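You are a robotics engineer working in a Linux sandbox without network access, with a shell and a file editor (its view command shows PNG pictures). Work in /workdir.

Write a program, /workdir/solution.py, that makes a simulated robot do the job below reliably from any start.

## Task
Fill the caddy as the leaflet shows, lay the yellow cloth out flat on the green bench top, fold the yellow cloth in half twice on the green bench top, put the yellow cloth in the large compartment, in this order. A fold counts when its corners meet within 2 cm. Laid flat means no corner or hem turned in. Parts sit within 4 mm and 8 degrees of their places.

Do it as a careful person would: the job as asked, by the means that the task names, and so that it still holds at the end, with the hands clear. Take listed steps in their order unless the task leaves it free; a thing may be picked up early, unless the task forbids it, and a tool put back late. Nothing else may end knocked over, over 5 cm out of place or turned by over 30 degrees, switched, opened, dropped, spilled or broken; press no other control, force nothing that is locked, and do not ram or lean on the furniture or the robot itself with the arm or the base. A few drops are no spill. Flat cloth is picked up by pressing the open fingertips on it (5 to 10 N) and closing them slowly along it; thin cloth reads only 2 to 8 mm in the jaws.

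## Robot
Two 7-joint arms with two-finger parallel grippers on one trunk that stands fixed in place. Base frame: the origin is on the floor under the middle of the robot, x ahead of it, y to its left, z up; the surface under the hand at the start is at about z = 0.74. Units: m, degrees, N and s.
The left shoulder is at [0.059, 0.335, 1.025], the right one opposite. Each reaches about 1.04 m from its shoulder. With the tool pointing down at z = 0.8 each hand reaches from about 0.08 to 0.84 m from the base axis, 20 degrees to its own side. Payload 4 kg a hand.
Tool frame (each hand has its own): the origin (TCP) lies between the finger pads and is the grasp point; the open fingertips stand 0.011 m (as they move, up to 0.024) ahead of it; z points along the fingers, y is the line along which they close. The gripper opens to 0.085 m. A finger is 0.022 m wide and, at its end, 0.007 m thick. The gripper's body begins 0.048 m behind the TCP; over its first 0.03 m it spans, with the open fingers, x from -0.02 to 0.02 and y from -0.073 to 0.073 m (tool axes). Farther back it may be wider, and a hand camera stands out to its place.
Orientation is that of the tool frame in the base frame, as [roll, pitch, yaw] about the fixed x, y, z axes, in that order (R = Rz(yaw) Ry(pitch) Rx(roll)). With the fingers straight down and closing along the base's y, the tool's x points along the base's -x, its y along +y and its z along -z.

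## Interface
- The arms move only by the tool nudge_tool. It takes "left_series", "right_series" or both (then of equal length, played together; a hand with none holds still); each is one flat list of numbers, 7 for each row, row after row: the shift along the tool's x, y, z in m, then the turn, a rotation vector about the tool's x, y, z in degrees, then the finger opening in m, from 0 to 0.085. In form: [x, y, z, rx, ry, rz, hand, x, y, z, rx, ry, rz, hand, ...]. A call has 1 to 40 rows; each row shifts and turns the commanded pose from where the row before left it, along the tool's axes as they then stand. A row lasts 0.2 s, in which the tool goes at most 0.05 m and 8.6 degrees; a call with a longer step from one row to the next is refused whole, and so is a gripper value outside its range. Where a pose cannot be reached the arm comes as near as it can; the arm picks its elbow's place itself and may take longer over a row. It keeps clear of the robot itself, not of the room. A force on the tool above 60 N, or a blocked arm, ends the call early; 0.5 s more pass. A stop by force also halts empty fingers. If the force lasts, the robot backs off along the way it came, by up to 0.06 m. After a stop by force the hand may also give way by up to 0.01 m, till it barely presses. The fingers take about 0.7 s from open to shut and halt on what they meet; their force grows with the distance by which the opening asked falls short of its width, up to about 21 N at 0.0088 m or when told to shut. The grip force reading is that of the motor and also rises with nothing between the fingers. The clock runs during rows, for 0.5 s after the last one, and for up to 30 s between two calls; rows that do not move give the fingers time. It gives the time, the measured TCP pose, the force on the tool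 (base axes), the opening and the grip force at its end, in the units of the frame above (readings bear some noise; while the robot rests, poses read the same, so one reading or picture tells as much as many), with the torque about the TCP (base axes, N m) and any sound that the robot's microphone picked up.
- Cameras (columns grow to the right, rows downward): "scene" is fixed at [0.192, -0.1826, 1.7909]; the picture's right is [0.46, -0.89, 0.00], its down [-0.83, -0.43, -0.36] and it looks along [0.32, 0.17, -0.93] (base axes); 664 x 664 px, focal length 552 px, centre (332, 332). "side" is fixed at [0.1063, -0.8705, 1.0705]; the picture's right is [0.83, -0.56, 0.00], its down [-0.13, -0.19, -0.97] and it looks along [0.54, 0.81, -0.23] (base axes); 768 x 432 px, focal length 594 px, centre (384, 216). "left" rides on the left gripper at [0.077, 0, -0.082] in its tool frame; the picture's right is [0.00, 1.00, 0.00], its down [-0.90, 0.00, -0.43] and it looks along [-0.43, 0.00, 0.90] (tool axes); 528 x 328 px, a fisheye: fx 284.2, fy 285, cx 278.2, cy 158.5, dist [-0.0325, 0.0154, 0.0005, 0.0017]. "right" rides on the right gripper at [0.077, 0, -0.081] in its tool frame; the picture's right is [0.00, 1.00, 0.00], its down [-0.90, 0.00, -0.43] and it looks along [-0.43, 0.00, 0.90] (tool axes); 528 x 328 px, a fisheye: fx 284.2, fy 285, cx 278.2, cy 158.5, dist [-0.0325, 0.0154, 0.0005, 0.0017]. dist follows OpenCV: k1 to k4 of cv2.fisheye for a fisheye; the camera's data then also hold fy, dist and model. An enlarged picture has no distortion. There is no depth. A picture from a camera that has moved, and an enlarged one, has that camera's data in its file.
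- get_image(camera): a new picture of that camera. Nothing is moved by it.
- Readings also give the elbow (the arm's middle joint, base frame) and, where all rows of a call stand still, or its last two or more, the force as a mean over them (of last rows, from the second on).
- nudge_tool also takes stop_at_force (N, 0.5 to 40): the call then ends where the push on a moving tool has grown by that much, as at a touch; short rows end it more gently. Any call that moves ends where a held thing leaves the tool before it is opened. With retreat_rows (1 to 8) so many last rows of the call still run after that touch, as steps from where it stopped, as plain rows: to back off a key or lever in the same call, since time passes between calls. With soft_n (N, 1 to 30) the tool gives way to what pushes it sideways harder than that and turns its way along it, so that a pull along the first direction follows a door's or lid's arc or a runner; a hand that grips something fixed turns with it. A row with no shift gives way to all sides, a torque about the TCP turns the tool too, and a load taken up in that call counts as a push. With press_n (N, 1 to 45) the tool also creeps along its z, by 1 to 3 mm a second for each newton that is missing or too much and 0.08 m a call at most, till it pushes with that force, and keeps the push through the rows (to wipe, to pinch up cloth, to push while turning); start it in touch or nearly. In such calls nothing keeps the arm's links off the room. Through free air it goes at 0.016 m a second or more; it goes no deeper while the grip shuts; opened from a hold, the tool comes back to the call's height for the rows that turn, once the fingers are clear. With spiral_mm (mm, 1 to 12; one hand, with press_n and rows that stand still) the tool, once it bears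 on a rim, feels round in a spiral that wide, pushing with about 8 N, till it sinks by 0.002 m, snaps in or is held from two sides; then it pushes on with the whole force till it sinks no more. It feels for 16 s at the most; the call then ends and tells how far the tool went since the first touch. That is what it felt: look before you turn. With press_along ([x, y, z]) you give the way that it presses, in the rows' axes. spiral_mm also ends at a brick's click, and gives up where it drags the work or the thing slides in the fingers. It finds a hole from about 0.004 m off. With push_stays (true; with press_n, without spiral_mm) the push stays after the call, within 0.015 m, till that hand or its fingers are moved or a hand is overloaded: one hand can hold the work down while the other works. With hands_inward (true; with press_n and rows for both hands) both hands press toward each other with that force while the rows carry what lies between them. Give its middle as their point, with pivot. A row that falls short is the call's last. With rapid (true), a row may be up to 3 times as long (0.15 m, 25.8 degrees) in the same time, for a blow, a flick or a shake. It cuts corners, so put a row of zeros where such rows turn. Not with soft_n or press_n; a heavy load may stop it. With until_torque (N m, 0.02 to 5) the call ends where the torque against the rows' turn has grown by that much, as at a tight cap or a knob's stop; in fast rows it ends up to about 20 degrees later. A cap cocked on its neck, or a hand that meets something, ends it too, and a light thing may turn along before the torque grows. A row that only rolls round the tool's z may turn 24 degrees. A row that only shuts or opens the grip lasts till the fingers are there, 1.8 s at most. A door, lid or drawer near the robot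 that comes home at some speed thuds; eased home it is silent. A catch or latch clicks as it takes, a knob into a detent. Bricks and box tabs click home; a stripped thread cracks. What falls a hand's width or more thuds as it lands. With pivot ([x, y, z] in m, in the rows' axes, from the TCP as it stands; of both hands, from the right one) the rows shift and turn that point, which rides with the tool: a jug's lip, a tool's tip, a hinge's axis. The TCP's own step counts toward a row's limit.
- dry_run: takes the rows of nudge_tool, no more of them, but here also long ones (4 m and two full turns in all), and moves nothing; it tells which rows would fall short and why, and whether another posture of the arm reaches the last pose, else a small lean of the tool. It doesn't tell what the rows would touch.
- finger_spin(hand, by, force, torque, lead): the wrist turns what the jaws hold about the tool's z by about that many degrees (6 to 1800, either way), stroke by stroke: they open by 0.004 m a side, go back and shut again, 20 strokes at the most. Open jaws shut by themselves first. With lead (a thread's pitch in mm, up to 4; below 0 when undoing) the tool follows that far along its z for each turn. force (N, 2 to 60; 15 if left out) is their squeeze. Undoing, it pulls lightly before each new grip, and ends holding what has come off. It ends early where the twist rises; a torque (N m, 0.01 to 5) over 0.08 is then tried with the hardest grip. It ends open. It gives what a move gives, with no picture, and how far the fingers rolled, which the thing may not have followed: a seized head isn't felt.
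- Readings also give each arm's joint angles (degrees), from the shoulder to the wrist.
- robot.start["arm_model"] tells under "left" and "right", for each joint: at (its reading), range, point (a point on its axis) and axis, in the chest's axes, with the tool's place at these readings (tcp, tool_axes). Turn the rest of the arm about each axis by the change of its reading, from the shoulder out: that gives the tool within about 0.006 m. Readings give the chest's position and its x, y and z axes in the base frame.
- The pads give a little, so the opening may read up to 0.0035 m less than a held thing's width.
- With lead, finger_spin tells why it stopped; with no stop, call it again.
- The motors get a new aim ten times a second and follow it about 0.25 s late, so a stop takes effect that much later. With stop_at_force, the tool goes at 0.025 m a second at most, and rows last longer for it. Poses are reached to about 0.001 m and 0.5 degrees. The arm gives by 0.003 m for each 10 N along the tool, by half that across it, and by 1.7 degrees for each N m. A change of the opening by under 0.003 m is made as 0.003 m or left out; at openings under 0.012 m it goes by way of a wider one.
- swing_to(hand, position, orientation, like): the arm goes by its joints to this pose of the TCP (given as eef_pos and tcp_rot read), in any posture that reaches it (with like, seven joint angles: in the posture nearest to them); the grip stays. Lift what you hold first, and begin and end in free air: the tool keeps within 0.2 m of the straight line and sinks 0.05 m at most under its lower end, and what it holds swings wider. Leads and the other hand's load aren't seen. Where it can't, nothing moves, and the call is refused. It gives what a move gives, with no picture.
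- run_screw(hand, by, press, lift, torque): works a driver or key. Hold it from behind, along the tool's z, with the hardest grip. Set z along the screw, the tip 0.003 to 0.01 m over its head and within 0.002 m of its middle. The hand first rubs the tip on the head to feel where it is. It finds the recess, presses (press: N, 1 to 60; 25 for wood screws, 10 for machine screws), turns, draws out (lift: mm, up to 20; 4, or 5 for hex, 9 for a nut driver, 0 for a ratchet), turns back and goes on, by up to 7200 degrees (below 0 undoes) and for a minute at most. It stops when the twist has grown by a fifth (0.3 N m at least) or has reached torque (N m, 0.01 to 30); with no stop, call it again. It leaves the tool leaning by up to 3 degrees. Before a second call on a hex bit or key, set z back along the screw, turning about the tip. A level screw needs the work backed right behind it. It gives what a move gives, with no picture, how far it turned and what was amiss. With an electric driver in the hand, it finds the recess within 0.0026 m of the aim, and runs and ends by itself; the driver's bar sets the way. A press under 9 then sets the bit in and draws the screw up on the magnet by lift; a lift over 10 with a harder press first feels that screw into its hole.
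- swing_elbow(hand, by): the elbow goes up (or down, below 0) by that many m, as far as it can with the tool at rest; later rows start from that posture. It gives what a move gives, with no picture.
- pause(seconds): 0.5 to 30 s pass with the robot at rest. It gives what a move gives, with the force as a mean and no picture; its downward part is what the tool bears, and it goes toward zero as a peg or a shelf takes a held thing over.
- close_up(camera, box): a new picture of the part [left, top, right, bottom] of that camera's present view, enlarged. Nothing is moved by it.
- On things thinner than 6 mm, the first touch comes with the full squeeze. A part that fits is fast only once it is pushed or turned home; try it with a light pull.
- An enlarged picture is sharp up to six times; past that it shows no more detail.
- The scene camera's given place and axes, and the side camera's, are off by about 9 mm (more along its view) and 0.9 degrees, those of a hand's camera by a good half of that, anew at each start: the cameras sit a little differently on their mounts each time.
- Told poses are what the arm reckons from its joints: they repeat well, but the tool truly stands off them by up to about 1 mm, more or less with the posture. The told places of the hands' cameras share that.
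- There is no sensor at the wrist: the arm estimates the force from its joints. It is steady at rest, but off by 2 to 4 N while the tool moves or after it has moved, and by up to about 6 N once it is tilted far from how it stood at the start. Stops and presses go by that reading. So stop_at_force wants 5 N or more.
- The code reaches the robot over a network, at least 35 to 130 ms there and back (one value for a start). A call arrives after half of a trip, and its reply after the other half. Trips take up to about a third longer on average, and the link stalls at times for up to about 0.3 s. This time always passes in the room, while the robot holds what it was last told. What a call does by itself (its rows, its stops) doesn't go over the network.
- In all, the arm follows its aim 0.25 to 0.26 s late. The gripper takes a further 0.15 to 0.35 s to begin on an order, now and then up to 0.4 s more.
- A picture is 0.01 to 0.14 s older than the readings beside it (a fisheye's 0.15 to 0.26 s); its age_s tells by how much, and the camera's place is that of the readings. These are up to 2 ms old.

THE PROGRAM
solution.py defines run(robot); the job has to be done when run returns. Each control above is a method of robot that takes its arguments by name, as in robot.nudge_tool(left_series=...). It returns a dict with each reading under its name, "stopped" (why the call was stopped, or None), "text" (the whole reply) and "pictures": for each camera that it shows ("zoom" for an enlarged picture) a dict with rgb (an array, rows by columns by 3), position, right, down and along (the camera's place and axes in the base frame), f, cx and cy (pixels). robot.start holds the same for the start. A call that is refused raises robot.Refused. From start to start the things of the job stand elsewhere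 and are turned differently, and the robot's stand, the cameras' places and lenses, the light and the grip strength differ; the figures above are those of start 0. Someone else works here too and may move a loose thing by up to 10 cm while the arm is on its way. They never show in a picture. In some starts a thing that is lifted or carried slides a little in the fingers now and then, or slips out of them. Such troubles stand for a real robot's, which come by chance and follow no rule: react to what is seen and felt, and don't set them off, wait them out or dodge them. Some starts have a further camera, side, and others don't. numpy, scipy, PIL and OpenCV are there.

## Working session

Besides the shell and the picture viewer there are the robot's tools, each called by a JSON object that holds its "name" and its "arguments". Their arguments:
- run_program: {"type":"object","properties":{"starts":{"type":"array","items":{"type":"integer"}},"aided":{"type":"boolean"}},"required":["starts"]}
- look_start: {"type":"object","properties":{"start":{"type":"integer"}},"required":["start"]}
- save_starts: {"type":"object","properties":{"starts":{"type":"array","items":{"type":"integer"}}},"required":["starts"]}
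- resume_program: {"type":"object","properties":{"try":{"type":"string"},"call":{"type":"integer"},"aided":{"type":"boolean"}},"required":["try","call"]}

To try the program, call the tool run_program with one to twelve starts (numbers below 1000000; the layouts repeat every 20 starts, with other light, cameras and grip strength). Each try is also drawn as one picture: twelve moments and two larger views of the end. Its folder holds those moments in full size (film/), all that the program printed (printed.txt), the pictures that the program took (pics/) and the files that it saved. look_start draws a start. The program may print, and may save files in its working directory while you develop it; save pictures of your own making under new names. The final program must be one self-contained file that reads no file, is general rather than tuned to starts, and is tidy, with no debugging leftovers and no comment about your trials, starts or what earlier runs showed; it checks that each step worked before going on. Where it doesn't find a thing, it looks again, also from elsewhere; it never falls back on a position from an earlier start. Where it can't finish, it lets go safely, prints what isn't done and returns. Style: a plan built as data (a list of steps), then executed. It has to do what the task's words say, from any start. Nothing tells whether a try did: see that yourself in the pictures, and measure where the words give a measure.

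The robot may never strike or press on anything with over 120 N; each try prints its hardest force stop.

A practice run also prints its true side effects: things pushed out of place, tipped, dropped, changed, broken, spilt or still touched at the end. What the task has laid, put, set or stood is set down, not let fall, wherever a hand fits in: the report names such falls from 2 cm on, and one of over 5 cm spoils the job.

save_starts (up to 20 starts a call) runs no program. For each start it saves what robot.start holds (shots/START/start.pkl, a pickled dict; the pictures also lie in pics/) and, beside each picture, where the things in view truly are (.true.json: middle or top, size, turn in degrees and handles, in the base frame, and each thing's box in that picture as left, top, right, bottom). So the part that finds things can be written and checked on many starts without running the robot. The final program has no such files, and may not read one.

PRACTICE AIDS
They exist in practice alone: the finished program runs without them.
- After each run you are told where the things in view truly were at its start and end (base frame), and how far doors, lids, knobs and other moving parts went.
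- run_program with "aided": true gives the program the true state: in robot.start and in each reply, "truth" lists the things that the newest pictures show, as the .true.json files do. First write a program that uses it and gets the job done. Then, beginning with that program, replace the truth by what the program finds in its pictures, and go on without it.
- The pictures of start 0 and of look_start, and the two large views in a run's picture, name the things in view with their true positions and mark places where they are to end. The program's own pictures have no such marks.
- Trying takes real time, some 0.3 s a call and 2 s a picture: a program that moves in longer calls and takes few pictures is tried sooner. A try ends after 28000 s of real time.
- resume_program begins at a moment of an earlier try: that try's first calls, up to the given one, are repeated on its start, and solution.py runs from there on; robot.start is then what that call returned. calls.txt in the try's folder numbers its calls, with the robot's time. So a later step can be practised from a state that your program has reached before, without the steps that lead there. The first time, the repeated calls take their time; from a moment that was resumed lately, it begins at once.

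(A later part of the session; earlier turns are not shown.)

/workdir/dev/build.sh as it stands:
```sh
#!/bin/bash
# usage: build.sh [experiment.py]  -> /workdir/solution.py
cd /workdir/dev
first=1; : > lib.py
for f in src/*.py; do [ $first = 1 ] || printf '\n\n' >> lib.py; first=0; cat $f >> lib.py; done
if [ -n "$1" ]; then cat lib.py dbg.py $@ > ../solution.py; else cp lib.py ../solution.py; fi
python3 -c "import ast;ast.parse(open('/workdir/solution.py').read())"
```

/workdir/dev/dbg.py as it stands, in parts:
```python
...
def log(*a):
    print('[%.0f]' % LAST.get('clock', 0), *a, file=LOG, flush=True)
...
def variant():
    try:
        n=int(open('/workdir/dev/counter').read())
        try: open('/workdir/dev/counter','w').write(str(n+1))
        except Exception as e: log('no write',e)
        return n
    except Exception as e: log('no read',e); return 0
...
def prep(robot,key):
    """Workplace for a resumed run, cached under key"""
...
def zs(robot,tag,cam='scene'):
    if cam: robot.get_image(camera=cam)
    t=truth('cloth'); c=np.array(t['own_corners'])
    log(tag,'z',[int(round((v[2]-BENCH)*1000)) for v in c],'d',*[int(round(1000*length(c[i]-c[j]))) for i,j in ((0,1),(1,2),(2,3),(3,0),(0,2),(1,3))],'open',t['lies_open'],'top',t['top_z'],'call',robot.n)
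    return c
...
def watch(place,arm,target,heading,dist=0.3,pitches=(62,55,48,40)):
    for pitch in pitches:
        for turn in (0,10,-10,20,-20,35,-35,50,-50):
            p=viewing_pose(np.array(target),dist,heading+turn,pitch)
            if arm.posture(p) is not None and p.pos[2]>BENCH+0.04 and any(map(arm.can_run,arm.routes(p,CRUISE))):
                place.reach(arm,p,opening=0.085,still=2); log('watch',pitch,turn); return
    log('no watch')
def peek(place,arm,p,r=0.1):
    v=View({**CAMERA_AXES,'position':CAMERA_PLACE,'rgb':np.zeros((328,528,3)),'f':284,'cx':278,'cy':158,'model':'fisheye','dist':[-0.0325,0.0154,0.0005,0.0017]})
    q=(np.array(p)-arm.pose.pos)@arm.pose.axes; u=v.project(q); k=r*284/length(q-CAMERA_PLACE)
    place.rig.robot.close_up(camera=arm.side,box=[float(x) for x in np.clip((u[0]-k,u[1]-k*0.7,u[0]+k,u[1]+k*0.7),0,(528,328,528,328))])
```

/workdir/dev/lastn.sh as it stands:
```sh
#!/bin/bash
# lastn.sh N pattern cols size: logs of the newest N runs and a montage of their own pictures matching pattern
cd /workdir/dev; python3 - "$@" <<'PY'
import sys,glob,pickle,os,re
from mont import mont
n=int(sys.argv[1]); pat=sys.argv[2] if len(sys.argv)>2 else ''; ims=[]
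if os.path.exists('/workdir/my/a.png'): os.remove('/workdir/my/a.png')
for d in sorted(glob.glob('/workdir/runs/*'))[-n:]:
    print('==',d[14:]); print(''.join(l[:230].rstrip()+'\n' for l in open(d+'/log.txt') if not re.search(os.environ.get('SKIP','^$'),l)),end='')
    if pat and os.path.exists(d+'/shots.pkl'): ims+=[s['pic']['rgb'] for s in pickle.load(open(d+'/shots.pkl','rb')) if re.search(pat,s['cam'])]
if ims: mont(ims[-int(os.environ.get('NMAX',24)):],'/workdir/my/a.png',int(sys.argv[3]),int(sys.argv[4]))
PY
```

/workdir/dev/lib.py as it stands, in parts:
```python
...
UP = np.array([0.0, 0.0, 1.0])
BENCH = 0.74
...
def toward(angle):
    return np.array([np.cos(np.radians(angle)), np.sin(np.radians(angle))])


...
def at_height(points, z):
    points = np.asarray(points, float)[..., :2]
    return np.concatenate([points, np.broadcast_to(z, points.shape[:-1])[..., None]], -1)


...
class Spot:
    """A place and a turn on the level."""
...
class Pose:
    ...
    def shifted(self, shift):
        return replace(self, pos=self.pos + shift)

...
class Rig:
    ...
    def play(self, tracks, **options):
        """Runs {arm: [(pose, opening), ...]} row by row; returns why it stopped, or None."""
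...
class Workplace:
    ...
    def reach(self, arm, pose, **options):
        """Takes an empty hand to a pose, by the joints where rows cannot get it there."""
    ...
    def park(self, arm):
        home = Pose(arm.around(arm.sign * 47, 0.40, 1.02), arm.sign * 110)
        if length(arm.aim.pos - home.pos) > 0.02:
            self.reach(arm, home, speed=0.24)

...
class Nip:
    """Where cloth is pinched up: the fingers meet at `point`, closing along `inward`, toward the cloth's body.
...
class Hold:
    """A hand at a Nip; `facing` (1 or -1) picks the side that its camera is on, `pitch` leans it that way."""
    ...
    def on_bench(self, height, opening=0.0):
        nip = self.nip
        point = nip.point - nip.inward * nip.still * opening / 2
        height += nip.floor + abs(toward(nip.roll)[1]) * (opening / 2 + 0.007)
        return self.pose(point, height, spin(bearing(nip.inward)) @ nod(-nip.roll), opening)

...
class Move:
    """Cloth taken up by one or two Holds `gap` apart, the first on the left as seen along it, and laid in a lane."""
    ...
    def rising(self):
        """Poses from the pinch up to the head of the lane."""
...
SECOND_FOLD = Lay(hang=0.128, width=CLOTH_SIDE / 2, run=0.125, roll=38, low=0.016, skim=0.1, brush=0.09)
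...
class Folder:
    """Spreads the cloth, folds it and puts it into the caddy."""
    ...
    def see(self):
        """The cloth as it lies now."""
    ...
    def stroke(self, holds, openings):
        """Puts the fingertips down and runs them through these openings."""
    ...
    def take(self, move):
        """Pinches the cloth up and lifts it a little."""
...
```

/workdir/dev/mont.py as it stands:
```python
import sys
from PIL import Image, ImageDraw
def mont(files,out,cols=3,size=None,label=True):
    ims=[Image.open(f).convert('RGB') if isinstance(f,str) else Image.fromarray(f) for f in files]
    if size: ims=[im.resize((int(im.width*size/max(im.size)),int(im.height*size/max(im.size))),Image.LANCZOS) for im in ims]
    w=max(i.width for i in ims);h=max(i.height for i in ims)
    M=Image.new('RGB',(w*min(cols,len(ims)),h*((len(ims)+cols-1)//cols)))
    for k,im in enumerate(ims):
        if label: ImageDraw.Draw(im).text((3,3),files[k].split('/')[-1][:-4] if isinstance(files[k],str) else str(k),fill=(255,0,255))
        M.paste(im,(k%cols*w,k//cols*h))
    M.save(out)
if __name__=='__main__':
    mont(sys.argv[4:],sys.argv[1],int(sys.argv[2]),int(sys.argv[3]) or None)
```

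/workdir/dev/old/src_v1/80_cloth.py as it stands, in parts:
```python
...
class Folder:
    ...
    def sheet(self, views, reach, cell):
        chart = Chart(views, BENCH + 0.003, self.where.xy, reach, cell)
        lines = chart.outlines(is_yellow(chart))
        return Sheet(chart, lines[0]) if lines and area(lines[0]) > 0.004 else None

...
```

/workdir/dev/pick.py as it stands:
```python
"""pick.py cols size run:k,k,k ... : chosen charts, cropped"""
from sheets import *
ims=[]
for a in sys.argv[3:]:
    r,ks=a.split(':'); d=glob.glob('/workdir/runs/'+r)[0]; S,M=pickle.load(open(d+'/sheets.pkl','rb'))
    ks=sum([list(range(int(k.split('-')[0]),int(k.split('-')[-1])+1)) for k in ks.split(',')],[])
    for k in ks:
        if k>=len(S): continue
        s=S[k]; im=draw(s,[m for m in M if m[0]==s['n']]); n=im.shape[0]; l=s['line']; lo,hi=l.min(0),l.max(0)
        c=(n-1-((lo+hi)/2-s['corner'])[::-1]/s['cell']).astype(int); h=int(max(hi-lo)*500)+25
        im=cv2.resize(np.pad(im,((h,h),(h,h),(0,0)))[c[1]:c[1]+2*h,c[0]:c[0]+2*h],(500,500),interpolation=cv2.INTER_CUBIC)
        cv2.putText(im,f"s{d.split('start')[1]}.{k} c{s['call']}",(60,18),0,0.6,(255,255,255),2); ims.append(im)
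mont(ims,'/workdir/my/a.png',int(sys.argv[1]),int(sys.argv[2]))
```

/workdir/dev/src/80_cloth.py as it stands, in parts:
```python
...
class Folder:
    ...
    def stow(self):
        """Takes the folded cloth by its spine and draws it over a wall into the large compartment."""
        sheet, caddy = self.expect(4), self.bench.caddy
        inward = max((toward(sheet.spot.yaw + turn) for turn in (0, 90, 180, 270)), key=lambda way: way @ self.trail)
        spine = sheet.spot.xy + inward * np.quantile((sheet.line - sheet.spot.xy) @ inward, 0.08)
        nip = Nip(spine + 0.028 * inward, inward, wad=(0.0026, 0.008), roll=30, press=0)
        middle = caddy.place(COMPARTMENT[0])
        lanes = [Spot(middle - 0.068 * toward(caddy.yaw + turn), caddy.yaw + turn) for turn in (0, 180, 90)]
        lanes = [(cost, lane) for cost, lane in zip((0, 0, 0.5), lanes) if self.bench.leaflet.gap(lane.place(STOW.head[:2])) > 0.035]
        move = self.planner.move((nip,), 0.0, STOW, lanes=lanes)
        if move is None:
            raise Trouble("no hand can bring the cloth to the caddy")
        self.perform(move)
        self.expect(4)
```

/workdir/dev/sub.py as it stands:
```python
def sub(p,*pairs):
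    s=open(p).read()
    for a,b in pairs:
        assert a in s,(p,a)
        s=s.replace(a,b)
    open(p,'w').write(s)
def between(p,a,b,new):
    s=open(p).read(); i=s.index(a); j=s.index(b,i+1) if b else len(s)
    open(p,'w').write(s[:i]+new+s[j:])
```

{"name": "resume_program", "arguments": {"try": "066_start46", "call": 228, "aided": true}}

```text
start 46: the program ran to its end; ended at 525 s after 15 calls; force stops 0; side effects: polish cloth is still touched; picture: runs/089_start46/film.png
truly, at the start (base frame, m): wooden caddy middle [0.641, -0.393, 0.755], turned -4.0 degrees; divider middle [0.452, 0.17, 0.758], turned -109.0 degrees; cream shoe brush middle [0.583, 0.347, 0.759], turned -99.0 degrees; black shoe brush middle [0.701, -0.064, 0.759], turned -90.0 degrees; round dauber middle [0.623, 0.014, 0.758], turned 81.0 degrees; red wax tin middle [0.419, 0.379, 0.752], turned 139.0 degrees; yellow cloth middle [0.674, 0.166, 0.763], its own corners [[0.662, 0.178, 0.741], [0.679, 0.072, 0.742], [0.612, 0.201, 0.741], [0.651, 0.269, 0.742]], 19% lying open; green bench top top [0.68, -0.1, 0.74], turned -90.0 degrees; large compartment top [0.646, -0.334, 0.746], turned -4.0 degrees
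truly, at the end (base frame, m): wooden caddy middle [0.642, -0.396, 0.755], turned -4.0 degrees; divider middle [0.639, -0.448, 0.764], turned 176.0 degrees; cream shoe brush middle [0.607, -0.482, 0.765], turned 176.0 degrees; black shoe brush middle [0.603, -0.535, 0.765], turned 176.0 degrees; round dauber middle [0.703, -0.489, 0.764], turned 50.0 degrees; red wax tin middle [0.7, -0.542, 0.758], turned 33.0 degrees; yellow cloth middle [0.457, 0.026, 0.84], its own corners [[0.396, 0.047, 0.779], [0.403, 0.032, 0.778], [0.399, 0.025, 0.75], [0.417, 0.001, 0.759]], 9% lying open; green bench top top [0.68, -0.1, 0.74], turned -90.0 degrees; large compartment top [0.646, -0.337, 0.746], turned -4.0 degrees
```

{"name": "resume_program", "arguments": {"try": "066_start46", "call": 228, "aided": true}}

```text
start 46: the program ran to its end; ended at 521 s after 15 calls; force stops 0; side effects: polish cloth is still touched; picture: runs/090_start46/film.png
truly, at the start (base frame, m): wooden caddy middle [0.641, -0.393, 0.755], turned -4.0 degrees; divider middle [0.452, 0.17, 0.758], turned -109.0 degrees; cream shoe brush middle [0.583, 0.347, 0.759], turned -99.0 degrees; black shoe brush middle [0.701, -0.064, 0.759], turned -90.0 degrees; round dauber middle [0.623, 0.014, 0.758], turned 81.0 degrees; red wax tin middle [0.419, 0.379, 0.752], turned 139.0 degrees; yellow cloth middle [0.674, 0.166, 0.763], its own corners [[0.662, 0.178, 0.741], [0.679, 0.072, 0.742], [0.612, 0.201, 0.741], [0.651, 0.269, 0.742]], 19% lying open; green bench top top [0.68, -0.1, 0.74], turned -90.0 degrees; large compartment top [0.646, -0.334, 0.746], turned -4.0 degrees
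truly, at the end (base frame, m): wooden caddy middle [0.642, -0.396, 0.755], turned -4.0 degrees; divider middle [0.639, -0.448, 0.764], turned 176.0 degrees; cream shoe brush middle [0.607, -0.482, 0.765], turned 176.0 degrees; black shoe brush middle [0.603, -0.535, 0.765], turned 176.0 degrees; round dauber middle [0.703, -0.489, 0.764], turned 50.0 degrees; red wax tin middle [0.7, -0.542, 0.758], turned 33.0 degrees; yellow cloth middle [0.453, 0.027, 0.841], its own corners [[0.395, 0.035, 0.775], [0.409, 0.031, 0.765], [0.379, 0.034, 0.777], [0.394, -0.008, 0.776]], 9% lying open; green bench top top [0.68, -0.1, 0.74], turned -90.0 degrees; large compartment top [0.646, -0.337, 0.746], turned -4.0 degrees
```

```bash
cd /workdir/dev; SKIP=watch ./lastn.sh 4 right 4 330
```

```text
== 087_start46
[488] variant 0 0.07 0.005 14 0.0065
[508] 0.0437 [ 0.4 -0.3 11.7] [0.15, -0.3, 0.07] [-0.2 -0.1] z 2.3
[512] 0.0183 [-1.5 -1.5 13.7] [0.0, -0.41, 0.06] [-0.1 -0.2] z 2.1
[520] 0.0059 [-0.4 -2.6 14.3] [0.01, -0.24, 0.14] [-0.2  0.1] z 2.2
[526] [0.0035, 0.0035, 0.0035] z [33, 31, 37, 34] d 10 19 30 47 21 40 open 0.08 top 0.915 call 15
== 088_start46
[488] variant 1 0.07 0.005 22 0.0065
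[517] 0.0881 [-3.2 -0.7 20.2] [0.21, -0.49, 0.22] [-0.1 -0.4] z -23.5
[538] 0.0881 [ 0.8 -2.3 20.3] [0.18, -0.33, 0.18] [-0.1 -0.2] z -23.5
[555] 0.0881 [ 2.1 -4.2 22.1] [0.36, -0.32, 0.13] [-0.1 -0.3] z -23.6
[559]   ! 12 nudge_tool stopped in row 5 (left hand): the held thing left the tool; the commanded pose is now the measured one {}
[562] [0.0881, 0.0012, 0.0012] z [13, 4, 1, 15] d 112 228 99 19 117 130 open 0.31 top 0.893 call 16
== 089_start46
[488] variant 2 0.07 0.005 4 0.0065
[508] 0.0425 [-1.2 -1.   2.4] [0.26, -0.4, -0.04] [-0.2 -0.2] z 2.6
[511] 0.0168 [-2.  -0.3  2.6] [0.11, -0.32, 0.05] [0.1 0.2] z 2.5
[519] 0.0051 [-1.7  0.6  5.6] [-0.16, -0.41, 0.1] [-0.1 -0.1] z 2.5
[524] [0.0031, 0.0031, 0.0031] z [39, 38, 10, 19] d 17 29 32 54 36 39 open 0.09 top 0.921 call 15
== 090_start46
[488] variant 3 0.07 0.005 8 0.0031
[508] 0.0452 [-1.  -0.8  6.7] [-0.02, -0.3, 0.03] [-0.2 -0. ] z 2.2
[512] 0.0207 [-1.1 -0.7  8.9] [0.0, -0.11, -0.03] [-0. -0.] z 2.3
[515]   ! 9 nudge_tool stopped in row 10 (left hand): the held thing left the tool; the commanded pose is now the measured one {}
[515] 0.0043 [-0.6  0.1  0.7] [0.02, -0.26, -0.11] [-0.1  0. ] z 2.9
[520] [0.0031, 0.0031, 0.0031] z [35, 25, 37, 36] d 18 33 46 43 16 43 open 0.09 top 0.914 call 15
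```

View /workdir/my/a.png

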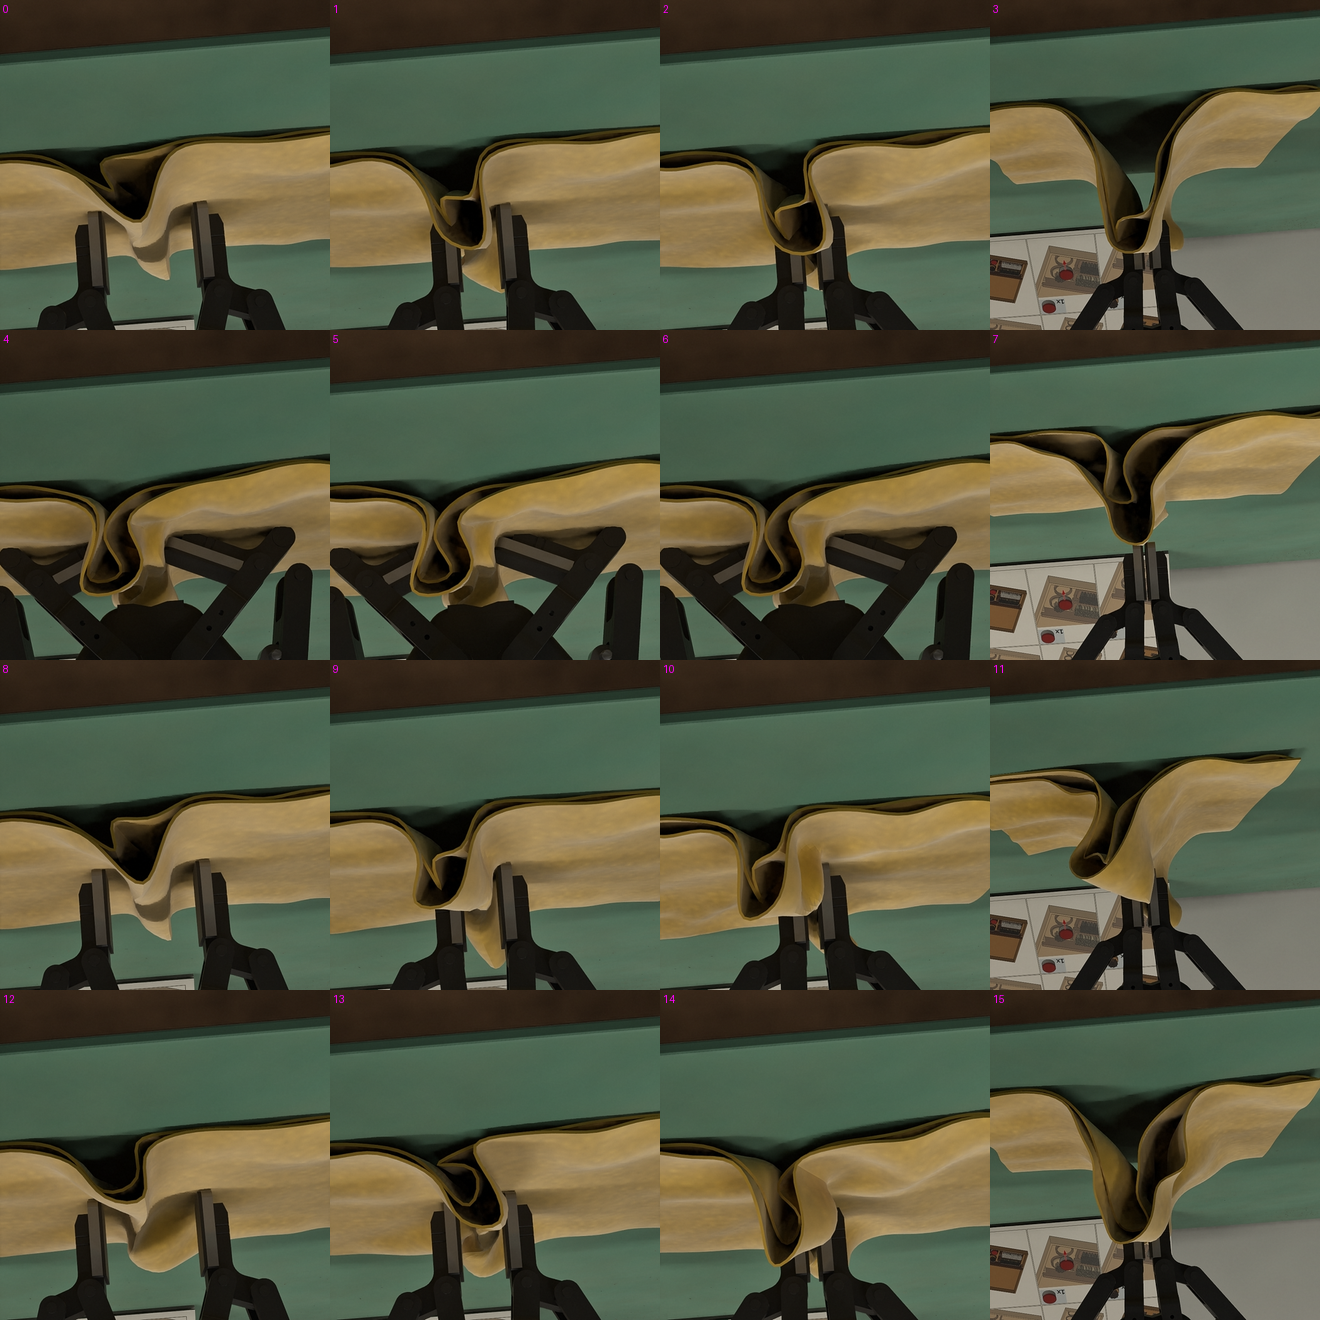

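```bash
cd /workdir/dev
cat > e23.py <<'E'
@dataclass(frozen=True)
class Comb(Lay):
    edge: float = 0.3
    @property
    def course(self):
        e=self.edge
        return [(e+0.04,0,self.hang+0.014,65,90),(e+0.04,0,0.07,65,90),(e-0.03,0,0.055,55,85),(e-0.14,0,0.03,10,45),(0,0,self.low,0,self.roll)]
@exp
def run(robot):
    place=prep(robot,'46'); rig=place.rig; F=Folder(place); k=variant(); b=place.bench
    off,dx=[(0.003,0),(-0.003,0.0),(0.0,-0.01)][k]; log('variant',k,off)
    lay=Comb(hang=0.128,width=0.147,run=0.125,roll=38,low=0.016,edge=0.549-0.12)
    nip=Nip(np.array([0.4536+dx,0.0199+off]),toward(90),span=0.07,still=0.0,press=11)
    move=Move((Hold(rig.left,nip,1,0),),0.0,lay,Spot(np.array([0.46,0.12]),90.))
    F.take(move); F.run(*move.rising()[1:],speed=0.15,still=2); zs(robot,'hang')
    F.lay(move); zs(robot,'laid'); F.layers=4; sheet=F.see(); zs(robot,'seen',None)
    inward=toward(90); spine=sheet.spot.xy+inward*np.quantile((sheet.line-sheet.spot.xy)@inward,0.08); log('spine',spine,'release',move.lane.xy)
    T=at_height(move.lane.xy+0.0*inward,BENCH+0.01)
    watch(place,rig.left,T,0,0.26); peek(place,rig.left,T,0.06); log('end',robot.n)
E
echo 0 > counter; ./build.sh e23.py
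```

```text
(no output)
```

{"name": "resume_program", "arguments": {"try": "066_start46", "call": 228, "aided": true}}

```text
start 46: the program ran to its end; ended at 545 s after 17 calls; force stops 0; side effects: none; picture: runs/091_start46/film.png
truly, at the start (base frame, m): wooden caddy middle [0.641, -0.393, 0.755], turned -4.0 degrees; divider middle [0.452, 0.17, 0.758], turned -109.0 degrees; cream shoe brush middle [0.583, 0.347, 0.759], turned -99.0 degrees; black shoe brush middle [0.701, -0.064, 0.759], turned -90.0 degrees; round dauber middle [0.623, 0.014, 0.758], turned 81.0 degrees; red wax tin middle [0.419, 0.379, 0.752], turned 139.0 degrees; yellow cloth middle [0.674, 0.166, 0.763], its own corners [[0.662, 0.178, 0.741], [0.679, 0.072, 0.742], [0.612, 0.201, 0.741], [0.651, 0.269, 0.742]], 19% lying open; green bench top top [0.68, -0.1, 0.74], turned -90.0 degrees; large compartment top [0.646, -0.334, 0.746], turned -4.0 degrees
truly, at the end (base frame, m): wooden caddy middle [0.642, -0.396, 0.755], turned -4.0 degrees; divider middle [0.639, -0.448, 0.764], turned 176.0 degrees; cream shoe brush middle [0.607, -0.482, 0.765], turned 176.0 degrees; black shoe brush middle [0.603, -0.535, 0.765], turned 176.0 degrees; round dauber middle [0.703, -0.489, 0.764], turned 50.0 degrees; red wax tin middle [0.7, -0.542, 0.758], turned 33.0 degrees; yellow cloth middle [0.457, 0.168, 0.744], its own corners [[0.39, 0.242, 0.75], [0.395, 0.241, 0.749], [0.391, 0.239, 0.744], [0.397, 0.241, 0.741]], 25% lying open; green bench top top [0.68, -0.1, 0.74], turned -90.0 degrees; large compartment top [0.646, -0.337, 0.746], turned -4.0 degrees
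```

{"name": "resume_program", "arguments": {"try": "066_start46", "call": 228, "aided": true}}

```text
start 46: the program ran to its end; ended at 545 s after 17 calls; force stops 0; side effects: none; picture: runs/092_start46/film.png
truly, at the start (base frame, m): wooden caddy middle [0.641, -0.393, 0.755], turned -4.0 degrees; divider middle [0.452, 0.17, 0.758], turned -109.0 degrees; cream shoe brush middle [0.583, 0.347, 0.759], turned -99.0 degrees; black shoe brush middle [0.701, -0.064, 0.759], turned -90.0 degrees; round dauber middle [0.623, 0.014, 0.758], turned 81.0 degrees; red wax tin middle [0.419, 0.379, 0.752], turned 139.0 degrees; yellow cloth middle [0.674, 0.166, 0.763], its own corners [[0.662, 0.178, 0.741], [0.679, 0.072, 0.742], [0.612, 0.201, 0.741], [0.651, 0.269, 0.742]], 19% lying open; green bench top top [0.68, -0.1, 0.74], turned -90.0 degrees; large compartment top [0.646, -0.334, 0.746], turned -4.0 degrees
truly, at the end (base frame, m): wooden caddy middle [0.642, -0.396, 0.755], turned -4.0 degrees; divider middle [0.639, -0.448, 0.764], turned 176.0 degrees; cream shoe brush middle [0.607, -0.482, 0.765], turned 176.0 degrees; black shoe brush middle [0.603, -0.535, 0.765], turned 176.0 degrees; round dauber middle [0.703, -0.489, 0.764], turned 50.0 degrees; red wax tin middle [0.7, -0.542, 0.758], turned 33.0 degrees; yellow cloth middle [0.456, 0.17, 0.744], its own corners [[0.387, 0.242, 0.749], [0.393, 0.242, 0.749], [0.39, 0.241, 0.744], [0.391, 0.24, 0.741]], 26% lying open; green bench top top [0.68, -0.1, 0.74], turned -90.0 degrees; large compartment top [0.646, -0.337, 0.746], turned -4.0 degrees
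```

{"name": "resume_program", "arguments": {"try": "066_start46", "call": 228, "aided": true}}

```text
start 46: the program ran to its end; ended at 543 s after 17 calls; force stops 0; side effects: none; picture: runs/093_start46/film.png
truly, at the start (base frame, m): wooden caddy middle [0.641, -0.393, 0.755], turned -4.0 degrees; divider middle [0.452, 0.17, 0.758], turned -109.0 degrees; cream shoe brush middle [0.583, 0.347, 0.759], turned -99.0 degrees; black shoe brush middle [0.701, -0.064, 0.759], turned -90.0 degrees; round dauber middle [0.623, 0.014, 0.758], turned 81.0 degrees; red wax tin middle [0.419, 0.379, 0.752], turned 139.0 degrees; yellow cloth middle [0.674, 0.166, 0.763], its own corners [[0.662, 0.178, 0.741], [0.679, 0.072, 0.742], [0.612, 0.201, 0.741], [0.651, 0.269, 0.742]], 19% lying open; green bench top top [0.68, -0.1, 0.74], turned -90.0 degrees; large compartment top [0.646, -0.334, 0.746], turned -4.0 degrees
truly, at the end (base frame, m): wooden caddy middle [0.642, -0.396, 0.755], turned -4.0 degrees; divider middle [0.639, -0.448, 0.764], turned 176.0 degrees; cream shoe brush middle [0.607, -0.482, 0.765], turned 176.0 degrees; black shoe brush middle [0.603, -0.535, 0.765], turned 176.0 degrees; round dauber middle [0.703, -0.489, 0.764], turned 50.0 degrees; red wax tin middle [0.7, -0.542, 0.758], turned 33.0 degrees; yellow cloth middle [0.462, 0.168, 0.749], its own corners [[0.391, 0.235, 0.745], [0.4, 0.239, 0.748], [0.375, 0.235, 0.745], [0.429, 0.229, 0.741]], 26% lying open; green bench top top [0.68, -0.1, 0.74], turned -90.0 degrees; large compartment top [0.646, -0.337, 0.746], turned -4.0 degrees
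```

```bash
cd /workdir/dev; SKIP=watch ./lastn.sh 3 left 3 400
```

```text
== 091_start46
[488] variant 0 0.003
[509]   lifted [0.0062] [0.0035] [0.0035]
[514] hang z [27, 24, 25, 17] d 8 5 33 35 3 29 open 0.09 top 0.909 call 7
[523]   laid [0.0035] [ 0. -0.  0.]
[527] laid z [10, 9, 4, 1] d 5 7 7 11 7 8 open 0.25 top 0.769 call 11
[533] SEE 0 cover 0.26 size [152. 151.] lacks [212, 160, 154, 147]  | open 0.25 top 0.769 d 5 7 7 11 7 8
[533] seen z [10, 9, 4, 1] d 5 7 7 11 7 8 open 0.25 top 0.769 call 14
[533] spine [0.4601 0.0897] release [0.46 0.12]
[544] end 17
== 092_start46
[488] variant 1 -0.003
[510]   lifted [0.0051] [0.0051] [0.0047]
[515] hang z [24, 21, 22, 18] d 9 5 31 37 5 30 open 0.08 top 0.909 call 7
[524]   laid [0.0047] [-1.  1. -0.]
[528] laid z [9, 9, 4, 1] d 6 6 3 9 6 8 open 0.26 top 0.753 call 11
[533] SEE 0 cover 0.26 size [153. 151.] lacks [204, 150, 149, 144]  | open 0.26 top 0.753 d 6 6 3 9 6 8
[533] seen z [9, 9, 4, 1] d 6 6 3 9 6 8 open 0.26 top 0.753 call 14
[533] spine [0.4592 0.0896] release [0.46 0.12]
[544] end 17
== 093_start46
[488] variant 2 0.0
[508]   lifted [0.0055] [0.0043] [0.0043]
[514] hang z [28, 22, 26, 17] d 19 30 55 47 27 29 open 0.11 top 0.905 call 7
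[522]   laid [0.0039] [-1.  1.  0.]
[526] laid z [5, 8, 5, 1] d 10 25 54 39 16 31 open 0.26 top 0.771 call 11
[532] SEE 0 cover 0.27 size [164. 161.] lacks [210, 163, 150, 144]  | open 0.26 top 0.771 d 10 25 54 39 16 31
[532] seen z [5, 8, 5, 1] d 10 25 54 39 16 31 open 0.26 top 0.771 call 14
[532] spine [0.4626 0.0863] release [0.46 0.12]
[543] end 17
```

View /workdir/my/a.png

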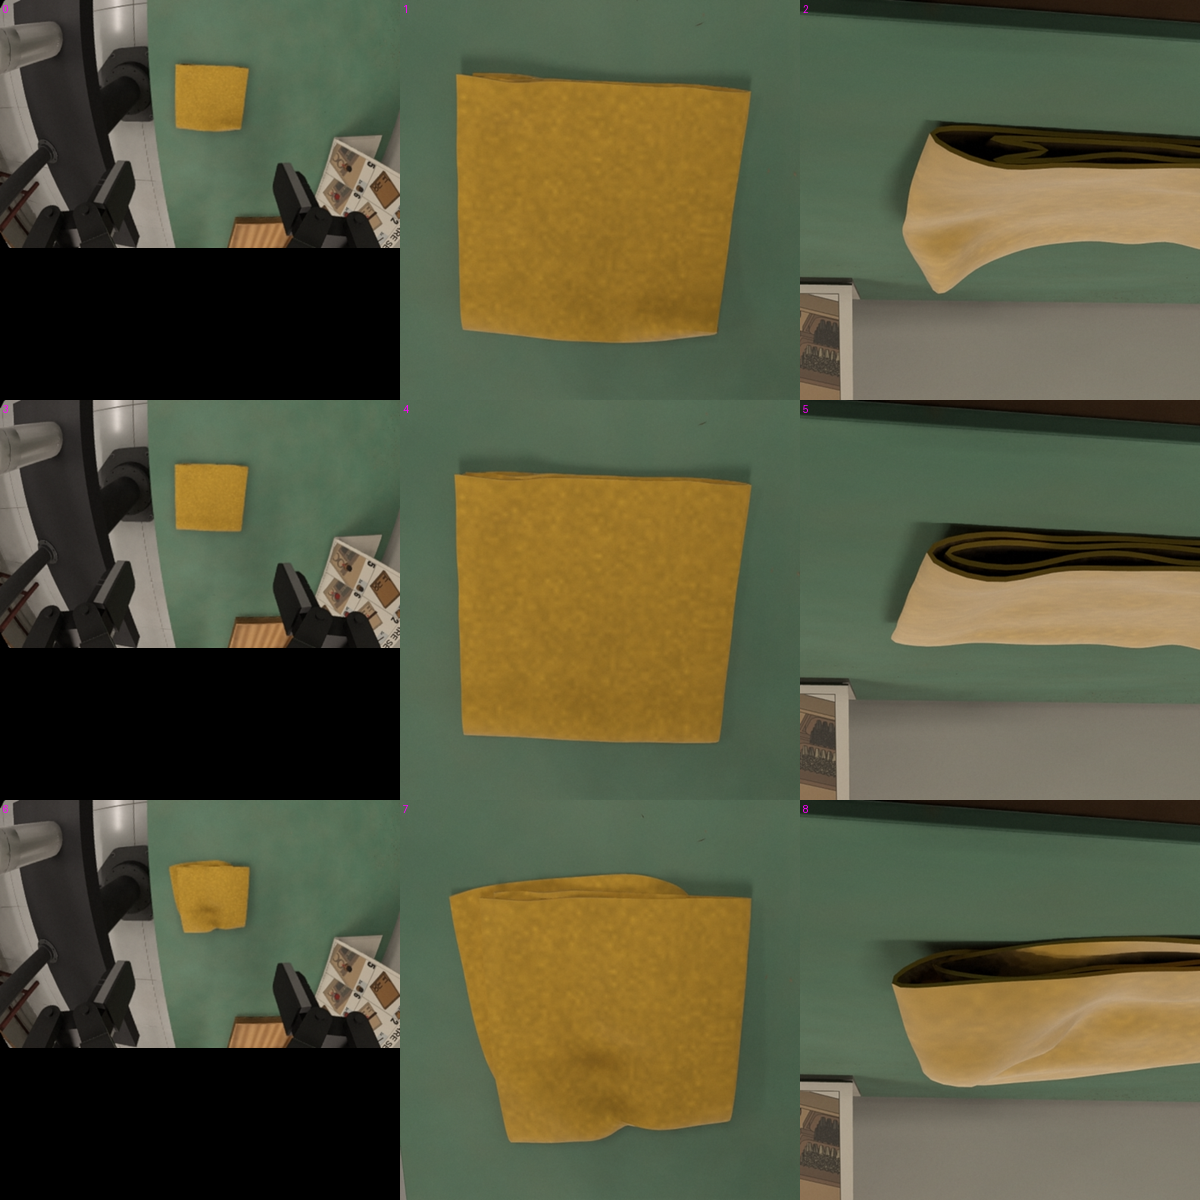

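```bash
cd /workdir/dev; python3 - <<'E'
from sub import *
sub('e23.py',("[(0.003,0),(-0.003,0.0),(0.0,-0.01)][k]","[(0.003,0),(0.003,0.012),(0.0,0.012),(0.003,0.025),(-0.003,0.025)][k]"),
("    watch(place,rig.left,T,0,0.26); peek(place,rig.left,T,0.06); log('end',robot.n)","    F.stow(); zs(robot,'stowed')"))
sub('src/80_cloth.py',("wad=(0.0026, 0.008)","wad=(0.0012, 0.008)"))
E
echo 0 > counter; ./build.sh e23.py
```

```text
(no output)
```

{"name": "resume_program", "arguments": {"try": "066_start46", "call": 228, "aided": true}}

```text
start 46: the program ran to its end; ended at 573 s after 28 calls; force stops 0; side effects: none; picture: runs/094_start46/film.png
truly, at the start (base frame, m): wooden caddy middle [0.641, -0.393, 0.755], turned -4.0 degrees; divider middle [0.452, 0.17, 0.758], turned -109.0 degrees; cream shoe brush middle [0.583, 0.347, 0.759], turned -99.0 degrees; black shoe brush middle [0.701, -0.064, 0.759], turned -90.0 degrees; round dauber middle [0.623, 0.014, 0.758], turned 81.0 degrees; red wax tin middle [0.419, 0.379, 0.752], turned 139.0 degrees; yellow cloth middle [0.674, 0.166, 0.763], its own corners [[0.662, 0.178, 0.741], [0.679, 0.072, 0.742], [0.612, 0.201, 0.741], [0.651, 0.269, 0.742]], 19% lying open; green bench top top [0.68, -0.1, 0.74], turned -90.0 degrees; large compartment top [0.646, -0.334, 0.746], turned -4.0 degrees
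truly, at the end (base frame, m): wooden caddy middle [0.642, -0.396, 0.755], turned -4.0 degrees; divider middle [0.639, -0.448, 0.764], turned 176.0 degrees; cream shoe brush middle [0.607, -0.482, 0.765], turned 176.0 degrees; black shoe brush middle [0.603, -0.535, 0.765], turned 176.0 degrees; round dauber middle [0.703, -0.489, 0.764], turned 50.0 degrees; red wax tin middle [0.7, -0.542, 0.758], turned 33.0 degrees; yellow cloth middle [0.647, -0.312, 0.756], its own corners [[0.56, -0.271, 0.747], [0.692, -0.21, 0.787], [0.665, -0.203, 0.796], [0.587, -0.267, 0.747]], 32% lying open; green bench top top [0.68, -0.1, 0.74], turned -90.0 degrees; large compartment top [0.646, -0.337, 0.746], turned -4.0 degrees; shoe care set leaflet middle [0.885, -0.139, 0.873], turned -89.0 degrees
```

{"name": "resume_program", "arguments": {"try": "066_start46", "call": 228, "aided": true}}

```text
start 46: the program ran to its end; ended at 534 s after 14 calls; force stops 0; side effects: none; picture: runs/095_start46/film.png
truly, at the start (base frame, m): wooden caddy middle [0.641, -0.393, 0.755], turned -4.0 degrees; divider middle [0.452, 0.17, 0.758], turned -109.0 degrees; cream shoe brush middle [0.583, 0.347, 0.759], turned -99.0 degrees; black shoe brush middle [0.701, -0.064, 0.759], turned -90.0 degrees; round dauber middle [0.623, 0.014, 0.758], turned 81.0 degrees; red wax tin middle [0.419, 0.379, 0.752], turned 139.0 degrees; yellow cloth middle [0.674, 0.166, 0.763], its own corners [[0.662, 0.178, 0.741], [0.679, 0.072, 0.742], [0.612, 0.201, 0.741], [0.651, 0.269, 0.742]], 19% lying open; green bench top top [0.68, -0.1, 0.74], turned -90.0 degrees; large compartment top [0.646, -0.334, 0.746], turned -4.0 degrees
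truly, at the end (base frame, m): wooden caddy middle [0.642, -0.396, 0.755], turned -4.0 degrees; divider middle [0.639, -0.448, 0.764], turned 176.0 degrees; cream shoe brush middle [0.607, -0.482, 0.765], turned 176.0 degrees; black shoe brush middle [0.603, -0.535, 0.765], turned 176.0 degrees; round dauber middle [0.703, -0.489, 0.764], turned 50.0 degrees; red wax tin middle [0.7, -0.542, 0.758], turned 33.0 degrees; yellow cloth middle [0.443, 0.177, 0.746], its own corners [[0.427, 0.24, 0.751], [0.39, 0.273, 0.745], [0.374, 0.235, 0.746], [0.375, 0.236, 0.741]], 27% lying open; green bench top top [0.68, -0.1, 0.74], turned -90.0 degrees; large compartment top [0.646, -0.337, 0.746], turned -4.0 degrees
```

{"name": "resume_program", "arguments": {"try": "066_start46", "call": 228, "aided": true}}

```text
start 46: the program ran to its end; ended at 573 s after 28 calls; force stops 0; side effects: none; picture: runs/096_start46/film.png
truly, at the start (base frame, m): wooden caddy middle [0.641, -0.393, 0.755], turned -4.0 degrees; divider middle [0.452, 0.17, 0.758], turned -109.0 degrees; cream shoe brush middle [0.583, 0.347, 0.759], turned -99.0 degrees; black shoe brush middle [0.701, -0.064, 0.759], turned -90.0 degrees; round dauber middle [0.623, 0.014, 0.758], turned 81.0 degrees; red wax tin middle [0.419, 0.379, 0.752], turned 139.0 degrees; yellow cloth middle [0.674, 0.166, 0.763], its own corners [[0.662, 0.178, 0.741], [0.679, 0.072, 0.742], [0.612, 0.201, 0.741], [0.651, 0.269, 0.742]], 19% lying open; green bench top top [0.68, -0.1, 0.74], turned -90.0 degrees; large compartment top [0.646, -0.334, 0.746], turned -4.0 degrees
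truly, at the end (base frame, m): wooden caddy middle [0.642, -0.396, 0.755], turned -4.0 degrees; divider middle [0.639, -0.448, 0.764], turned 176.0 degrees; cream shoe brush middle [0.607, -0.482, 0.765], turned 176.0 degrees; black shoe brush middle [0.603, -0.535, 0.765], turned 176.0 degrees; round dauber middle [0.703, -0.489, 0.764], turned 50.0 degrees; red wax tin middle [0.7, -0.542, 0.758], turned 33.0 degrees; yellow cloth middle [0.653, -0.316, 0.756], its own corners [[0.566, -0.271, 0.747], [0.72, -0.217, 0.781], [0.693, -0.227, 0.789], [0.58, -0.269, 0.747]], 33% lying open; green bench top top [0.68, -0.1, 0.74], turned -90.0 degrees; large compartment top [0.646, -0.337, 0.746], turned -4.0 degrees; shoe care set leaflet middle [0.885, -0.139, 0.873], turned -89.0 degrees
```

{"name": "resume_program", "arguments": {"try": "066_start46", "call": 228, "aided": true}}

```text
start 46: the program ran to its end; ended at 572 s after 28 calls; force stops 0; side effects: none; picture: runs/097_start46/film.png
truly, at the start (base frame, m): wooden caddy middle [0.641, -0.393, 0.755], turned -4.0 degrees; divider middle [0.452, 0.17, 0.758], turned -109.0 degrees; cream shoe brush middle [0.583, 0.347, 0.759], turned -99.0 degrees; black shoe brush middle [0.701, -0.064, 0.759], turned -90.0 degrees; round dauber middle [0.623, 0.014, 0.758], turned 81.0 degrees; red wax tin middle [0.419, 0.379, 0.752], turned 139.0 degrees; yellow cloth middle [0.674, 0.166, 0.763], its own corners [[0.662, 0.178, 0.741], [0.679, 0.072, 0.742], [0.612, 0.201, 0.741], [0.651, 0.269, 0.742]], 19% lying open; green bench top top [0.68, -0.1, 0.74], turned -90.0 degrees; large compartment top [0.646, -0.334, 0.746], turned -4.0 degrees
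truly, at the end (base frame, m): wooden caddy middle [0.642, -0.396, 0.755], turned -4.0 degrees; divider middle [0.639, -0.448, 0.764], turned 176.0 degrees; cream shoe brush middle [0.607, -0.482, 0.765], turned 176.0 degrees; black shoe brush middle [0.603, -0.535, 0.765], turned 176.0 degrees; round dauber middle [0.703, -0.489, 0.764], turned 50.0 degrees; red wax tin middle [0.7, -0.542, 0.758], turned 33.0 degrees; yellow cloth middle [0.65, -0.316, 0.756], its own corners [[0.573, -0.268, 0.747], [0.719, -0.219, 0.779], [0.675, -0.236, 0.8], [0.578, -0.276, 0.747]], 33% lying open; green bench top top [0.68, -0.1, 0.74], turned -90.0 degrees; large compartment top [0.646, -0.337, 0.746], turned -4.0 degrees; shoe care set leaflet middle [0.885, -0.139, 0.873], turned -89.0 degrees
```

```bash
cd /workdir/dev; SKIP='watch|seen|spine|astray|hang' ./lastn.sh 4; python3 pick.py 4 300 094*:0-1 095*:0-1 096*:0-1 097*:0-1
```

```text
== 094_start46
[488] variant 0 0.003
[510]   lifted [0.0059] [0.0035] [0.0035]
[524]   laid [0.0035] [-1.  1.  0.]
[528] laid z [10, 9, 4, 1] d 5 7 6 11 7 8 open 0.26 top 0.769 call 11
[534] SEE 0 cover 0.25 size [151. 151.] lacks [213, 161, 155, 147]  | open 0.26 top 0.769 d 5 7 6 11 7 8
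[534] expect 4 [5. 4.] 8
[534] move [('right', 1, 0, [0.458, 0.119])] 0.0 [ 0.64   -0.4049] 446 face 1
[554]   lifted [0.002] [0.002] [0.002]
[564]   laid [0.002] [0. 2. 2.]
[573] SEE 1 cover 0.33 size [240. 171.] lacks [198, 167, 146, 111]  | open 0.32 top 0.796 d 151 29 112 27 134 126
[573] expect 4 [93. 25.] 29
[573] Traceback (most recent call last):
  File "solution.py", line 2148, in run
    try: f(robot)
         ~^^^^^^^
  File "solution.py", line 2182, in run
    F.stow(); zs(robot,'stowed')
    ~~~~~~^^
  File "solution.py", line 1980, in stow
    self.expect(4)
    ~~~~~~~~~~~^^^
  File "solution.py", line 1944, in expect
    raise Spoilt("it does not lie as it should")
<run_path>.Spoilt: it does not lie as it should

== 095_start46
[488] variant 1 0.003
[510]   lifted [0.0086] [0.0062] [0.0062]
[524]   laid [0.0043] [-0.  1.  2.]
[528] laid z [11, 5, 6, 1] d 50 41 5 53 53 40 open 0.27 top 0.768 call 11
[534] SEE 0 cover 0.27 size [175. 148.] lacks [211, 164, 148, 140]  | open 0.27 top 0.768 d 50 41 5 53 53 40
[534] expect 4 [28.  2.] 17
[534] Traceback (most recent call last):
  File "solution.py", line 2148, in run
    try: f(robot)
         ~^^^^^^^
  File "solution.py", line 2182, in run
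    F.stow(); zs(robot,'stowed')
    ~~~~~~^^
  File "solution.py", line 1969, in stow
    sheet, caddy = self.expect(4), self.bench.caddy
                   ~~~~~~~~~~~^^^
  File "solution.py", line 1944, in expect
    raise Spoilt("it does not lie as it should")
<run_path>.Spoilt: it does not lie as it should

== 096_start46
[488] variant 2 0.0
[509]   lifted [0.0055] [0.0035] [0.0035]
[523]   laid [0.0035] [-1.  0.  1.]
[528] laid z [8, 7, 5, 1] d 7 14 6 18 14 19 open 0.26 top 0.765 call 11
[534] SEE 0 cover 0.26 size [161. 150.] lacks [212, 158, 155, 150]  | open 0.26 top 0.765 d 7 14 6 18 14 19
[534] expect 4 [14.  4.] 8
[534] move [('right', 1, 0, [0.447, 0.119])] 0.0 [ 0.64   -0.4049] 446 face 1
[554]   lifted [0.002] [0.002] [0.002]
[564]   laid [0.002] [0. 1. 2.]
[573] SEE 1 cover 0.34 size [211. 204.] lacks [227, 157, 154, 130]  | open 0.33 top 0.789 d 167 30 128 14 141 153
[573] expect 4 [64. 57.] 33
[573] Traceback (most recent call last):
  File "solution.py", line 2148, in run
    try: f(robot)
         ~^^^^^^^
  File "solution.py", line 2182, in run
    F.stow(); zs(robot,'stowed')
    ~~~~~~^^
  File "solution.py", line 1980, in stow
    self.expect(4)
    ~~~~~~~~~~~^^^
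  File "solution.py", line 1944, in expect
    raise Spoilt("it does not lie as it should")
<run_path>.Spoilt: it does not lie as it should

== 097_start46
[488] variant 3 0.003
[509]   lifted [0.0039] [0.0039] [0.0039]
[523]   laid [0.0039] [-0.  0.  0.]
[527] laid z [11, 10, 4, 1] d 7 12 4 13 9 16 open 0.25 top 0.768 call 11
[533] SEE 0 cover 0.25 size [153. 150.] lacks [220, 165, 160, 145]  | open 0.25 top 0.768 d 7 12 4 13 9 16
[533] expect 4 [7. 4.] 13
[533] move [('right', 1, 0, [0.435, 0.122])] 0.0 [ 0.64   -0.4049] 446 face 1
[553]   lifted [0.002] [0.002] [0.002]
[563]   laid [0.002] [-0.  3.  3.]
[572] SEE 1 cover 0.34 size [203. 203.] lacks [211, 162, 142, 102]  | open 0.33 top 0.8 d 157 52 118 9 119 155
[572] expect 4 [57. 56.] 27
[572] Traceback (most recent call last):
  File "solution.py", line 2148, in run
    try: f(robot)
         ~^^^^^^^
  File "solution.py", line 2182, in run
    F.stow(); zs(robot,'stowed')
    ~~~~~~^^
  File "solution.py", line 1980, in stow
    self.expect(4)
    ~~~~~~~~~~~^^^
  File "solution.py", line 1944, in expect
    raise Spoilt("it does not lie as it should")
<run_path>.Spoilt: it does not lie as it should
```

View /workdir/my/a.png

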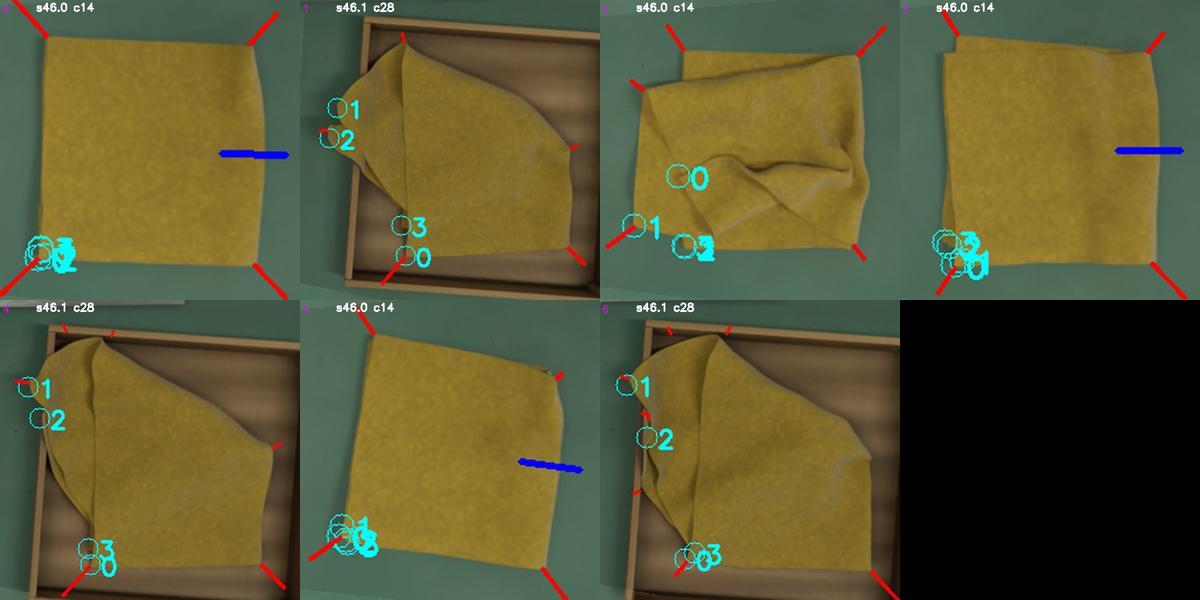

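```bash
cd /workdir/dev
cat > e24.py <<'E'
@exp
def run(robot):
    place=prep(robot,'46'); rig=place.rig; F=Folder(place); k=variant(); b=place.bench
    span,off,press=[(0.042,-0.002,11),(0.042,0.002,11),(0.084,-0.002,11),(0.07,-0.006,11),(0.078,-0.002,11),(0.062,-0.002,11)][k]; log('variant',k,span,off,press)
    nip=Nip(np.array([0.4536,0.0199+off]),toward(90),span=span,still=0.0,press=press)
    hold=Hold(rig.left,nip,1,0); move=Move((hold,),0.0,SECOND_FOLD,Spot(np.array([0.46,0.12]),90.))
    place.park(rig.right); place.reach(rig.left,hold.on_bench(0.06,span),opening=span,speed=0.24)
    T=at_height(nip.point-[0.06,0],BENCH+0.015); watch(place,rig.right,T,0,0.24,(62,55,48))
    F.stroke(move.holds,np.linspace(span,0.0,int(span/0.0065)+2)); w=[rig.left.width]; peek(place,rig.right,T,0.06)
    rig.play({hold.arm:[(hold.arm.aim.shifted(0.001*min(row,6)*UP),0.0) for row in range(1,9)]}); w.append(rig.left.width)
    F.run(move.rising()[0],speed=0.1); w.append(rig.left.width); peek(place,rig.right,T+0.03*UP,0.08); log(w)
E
echo 0 > counter; ./build.sh e24.py
```

```text
(no output)
```

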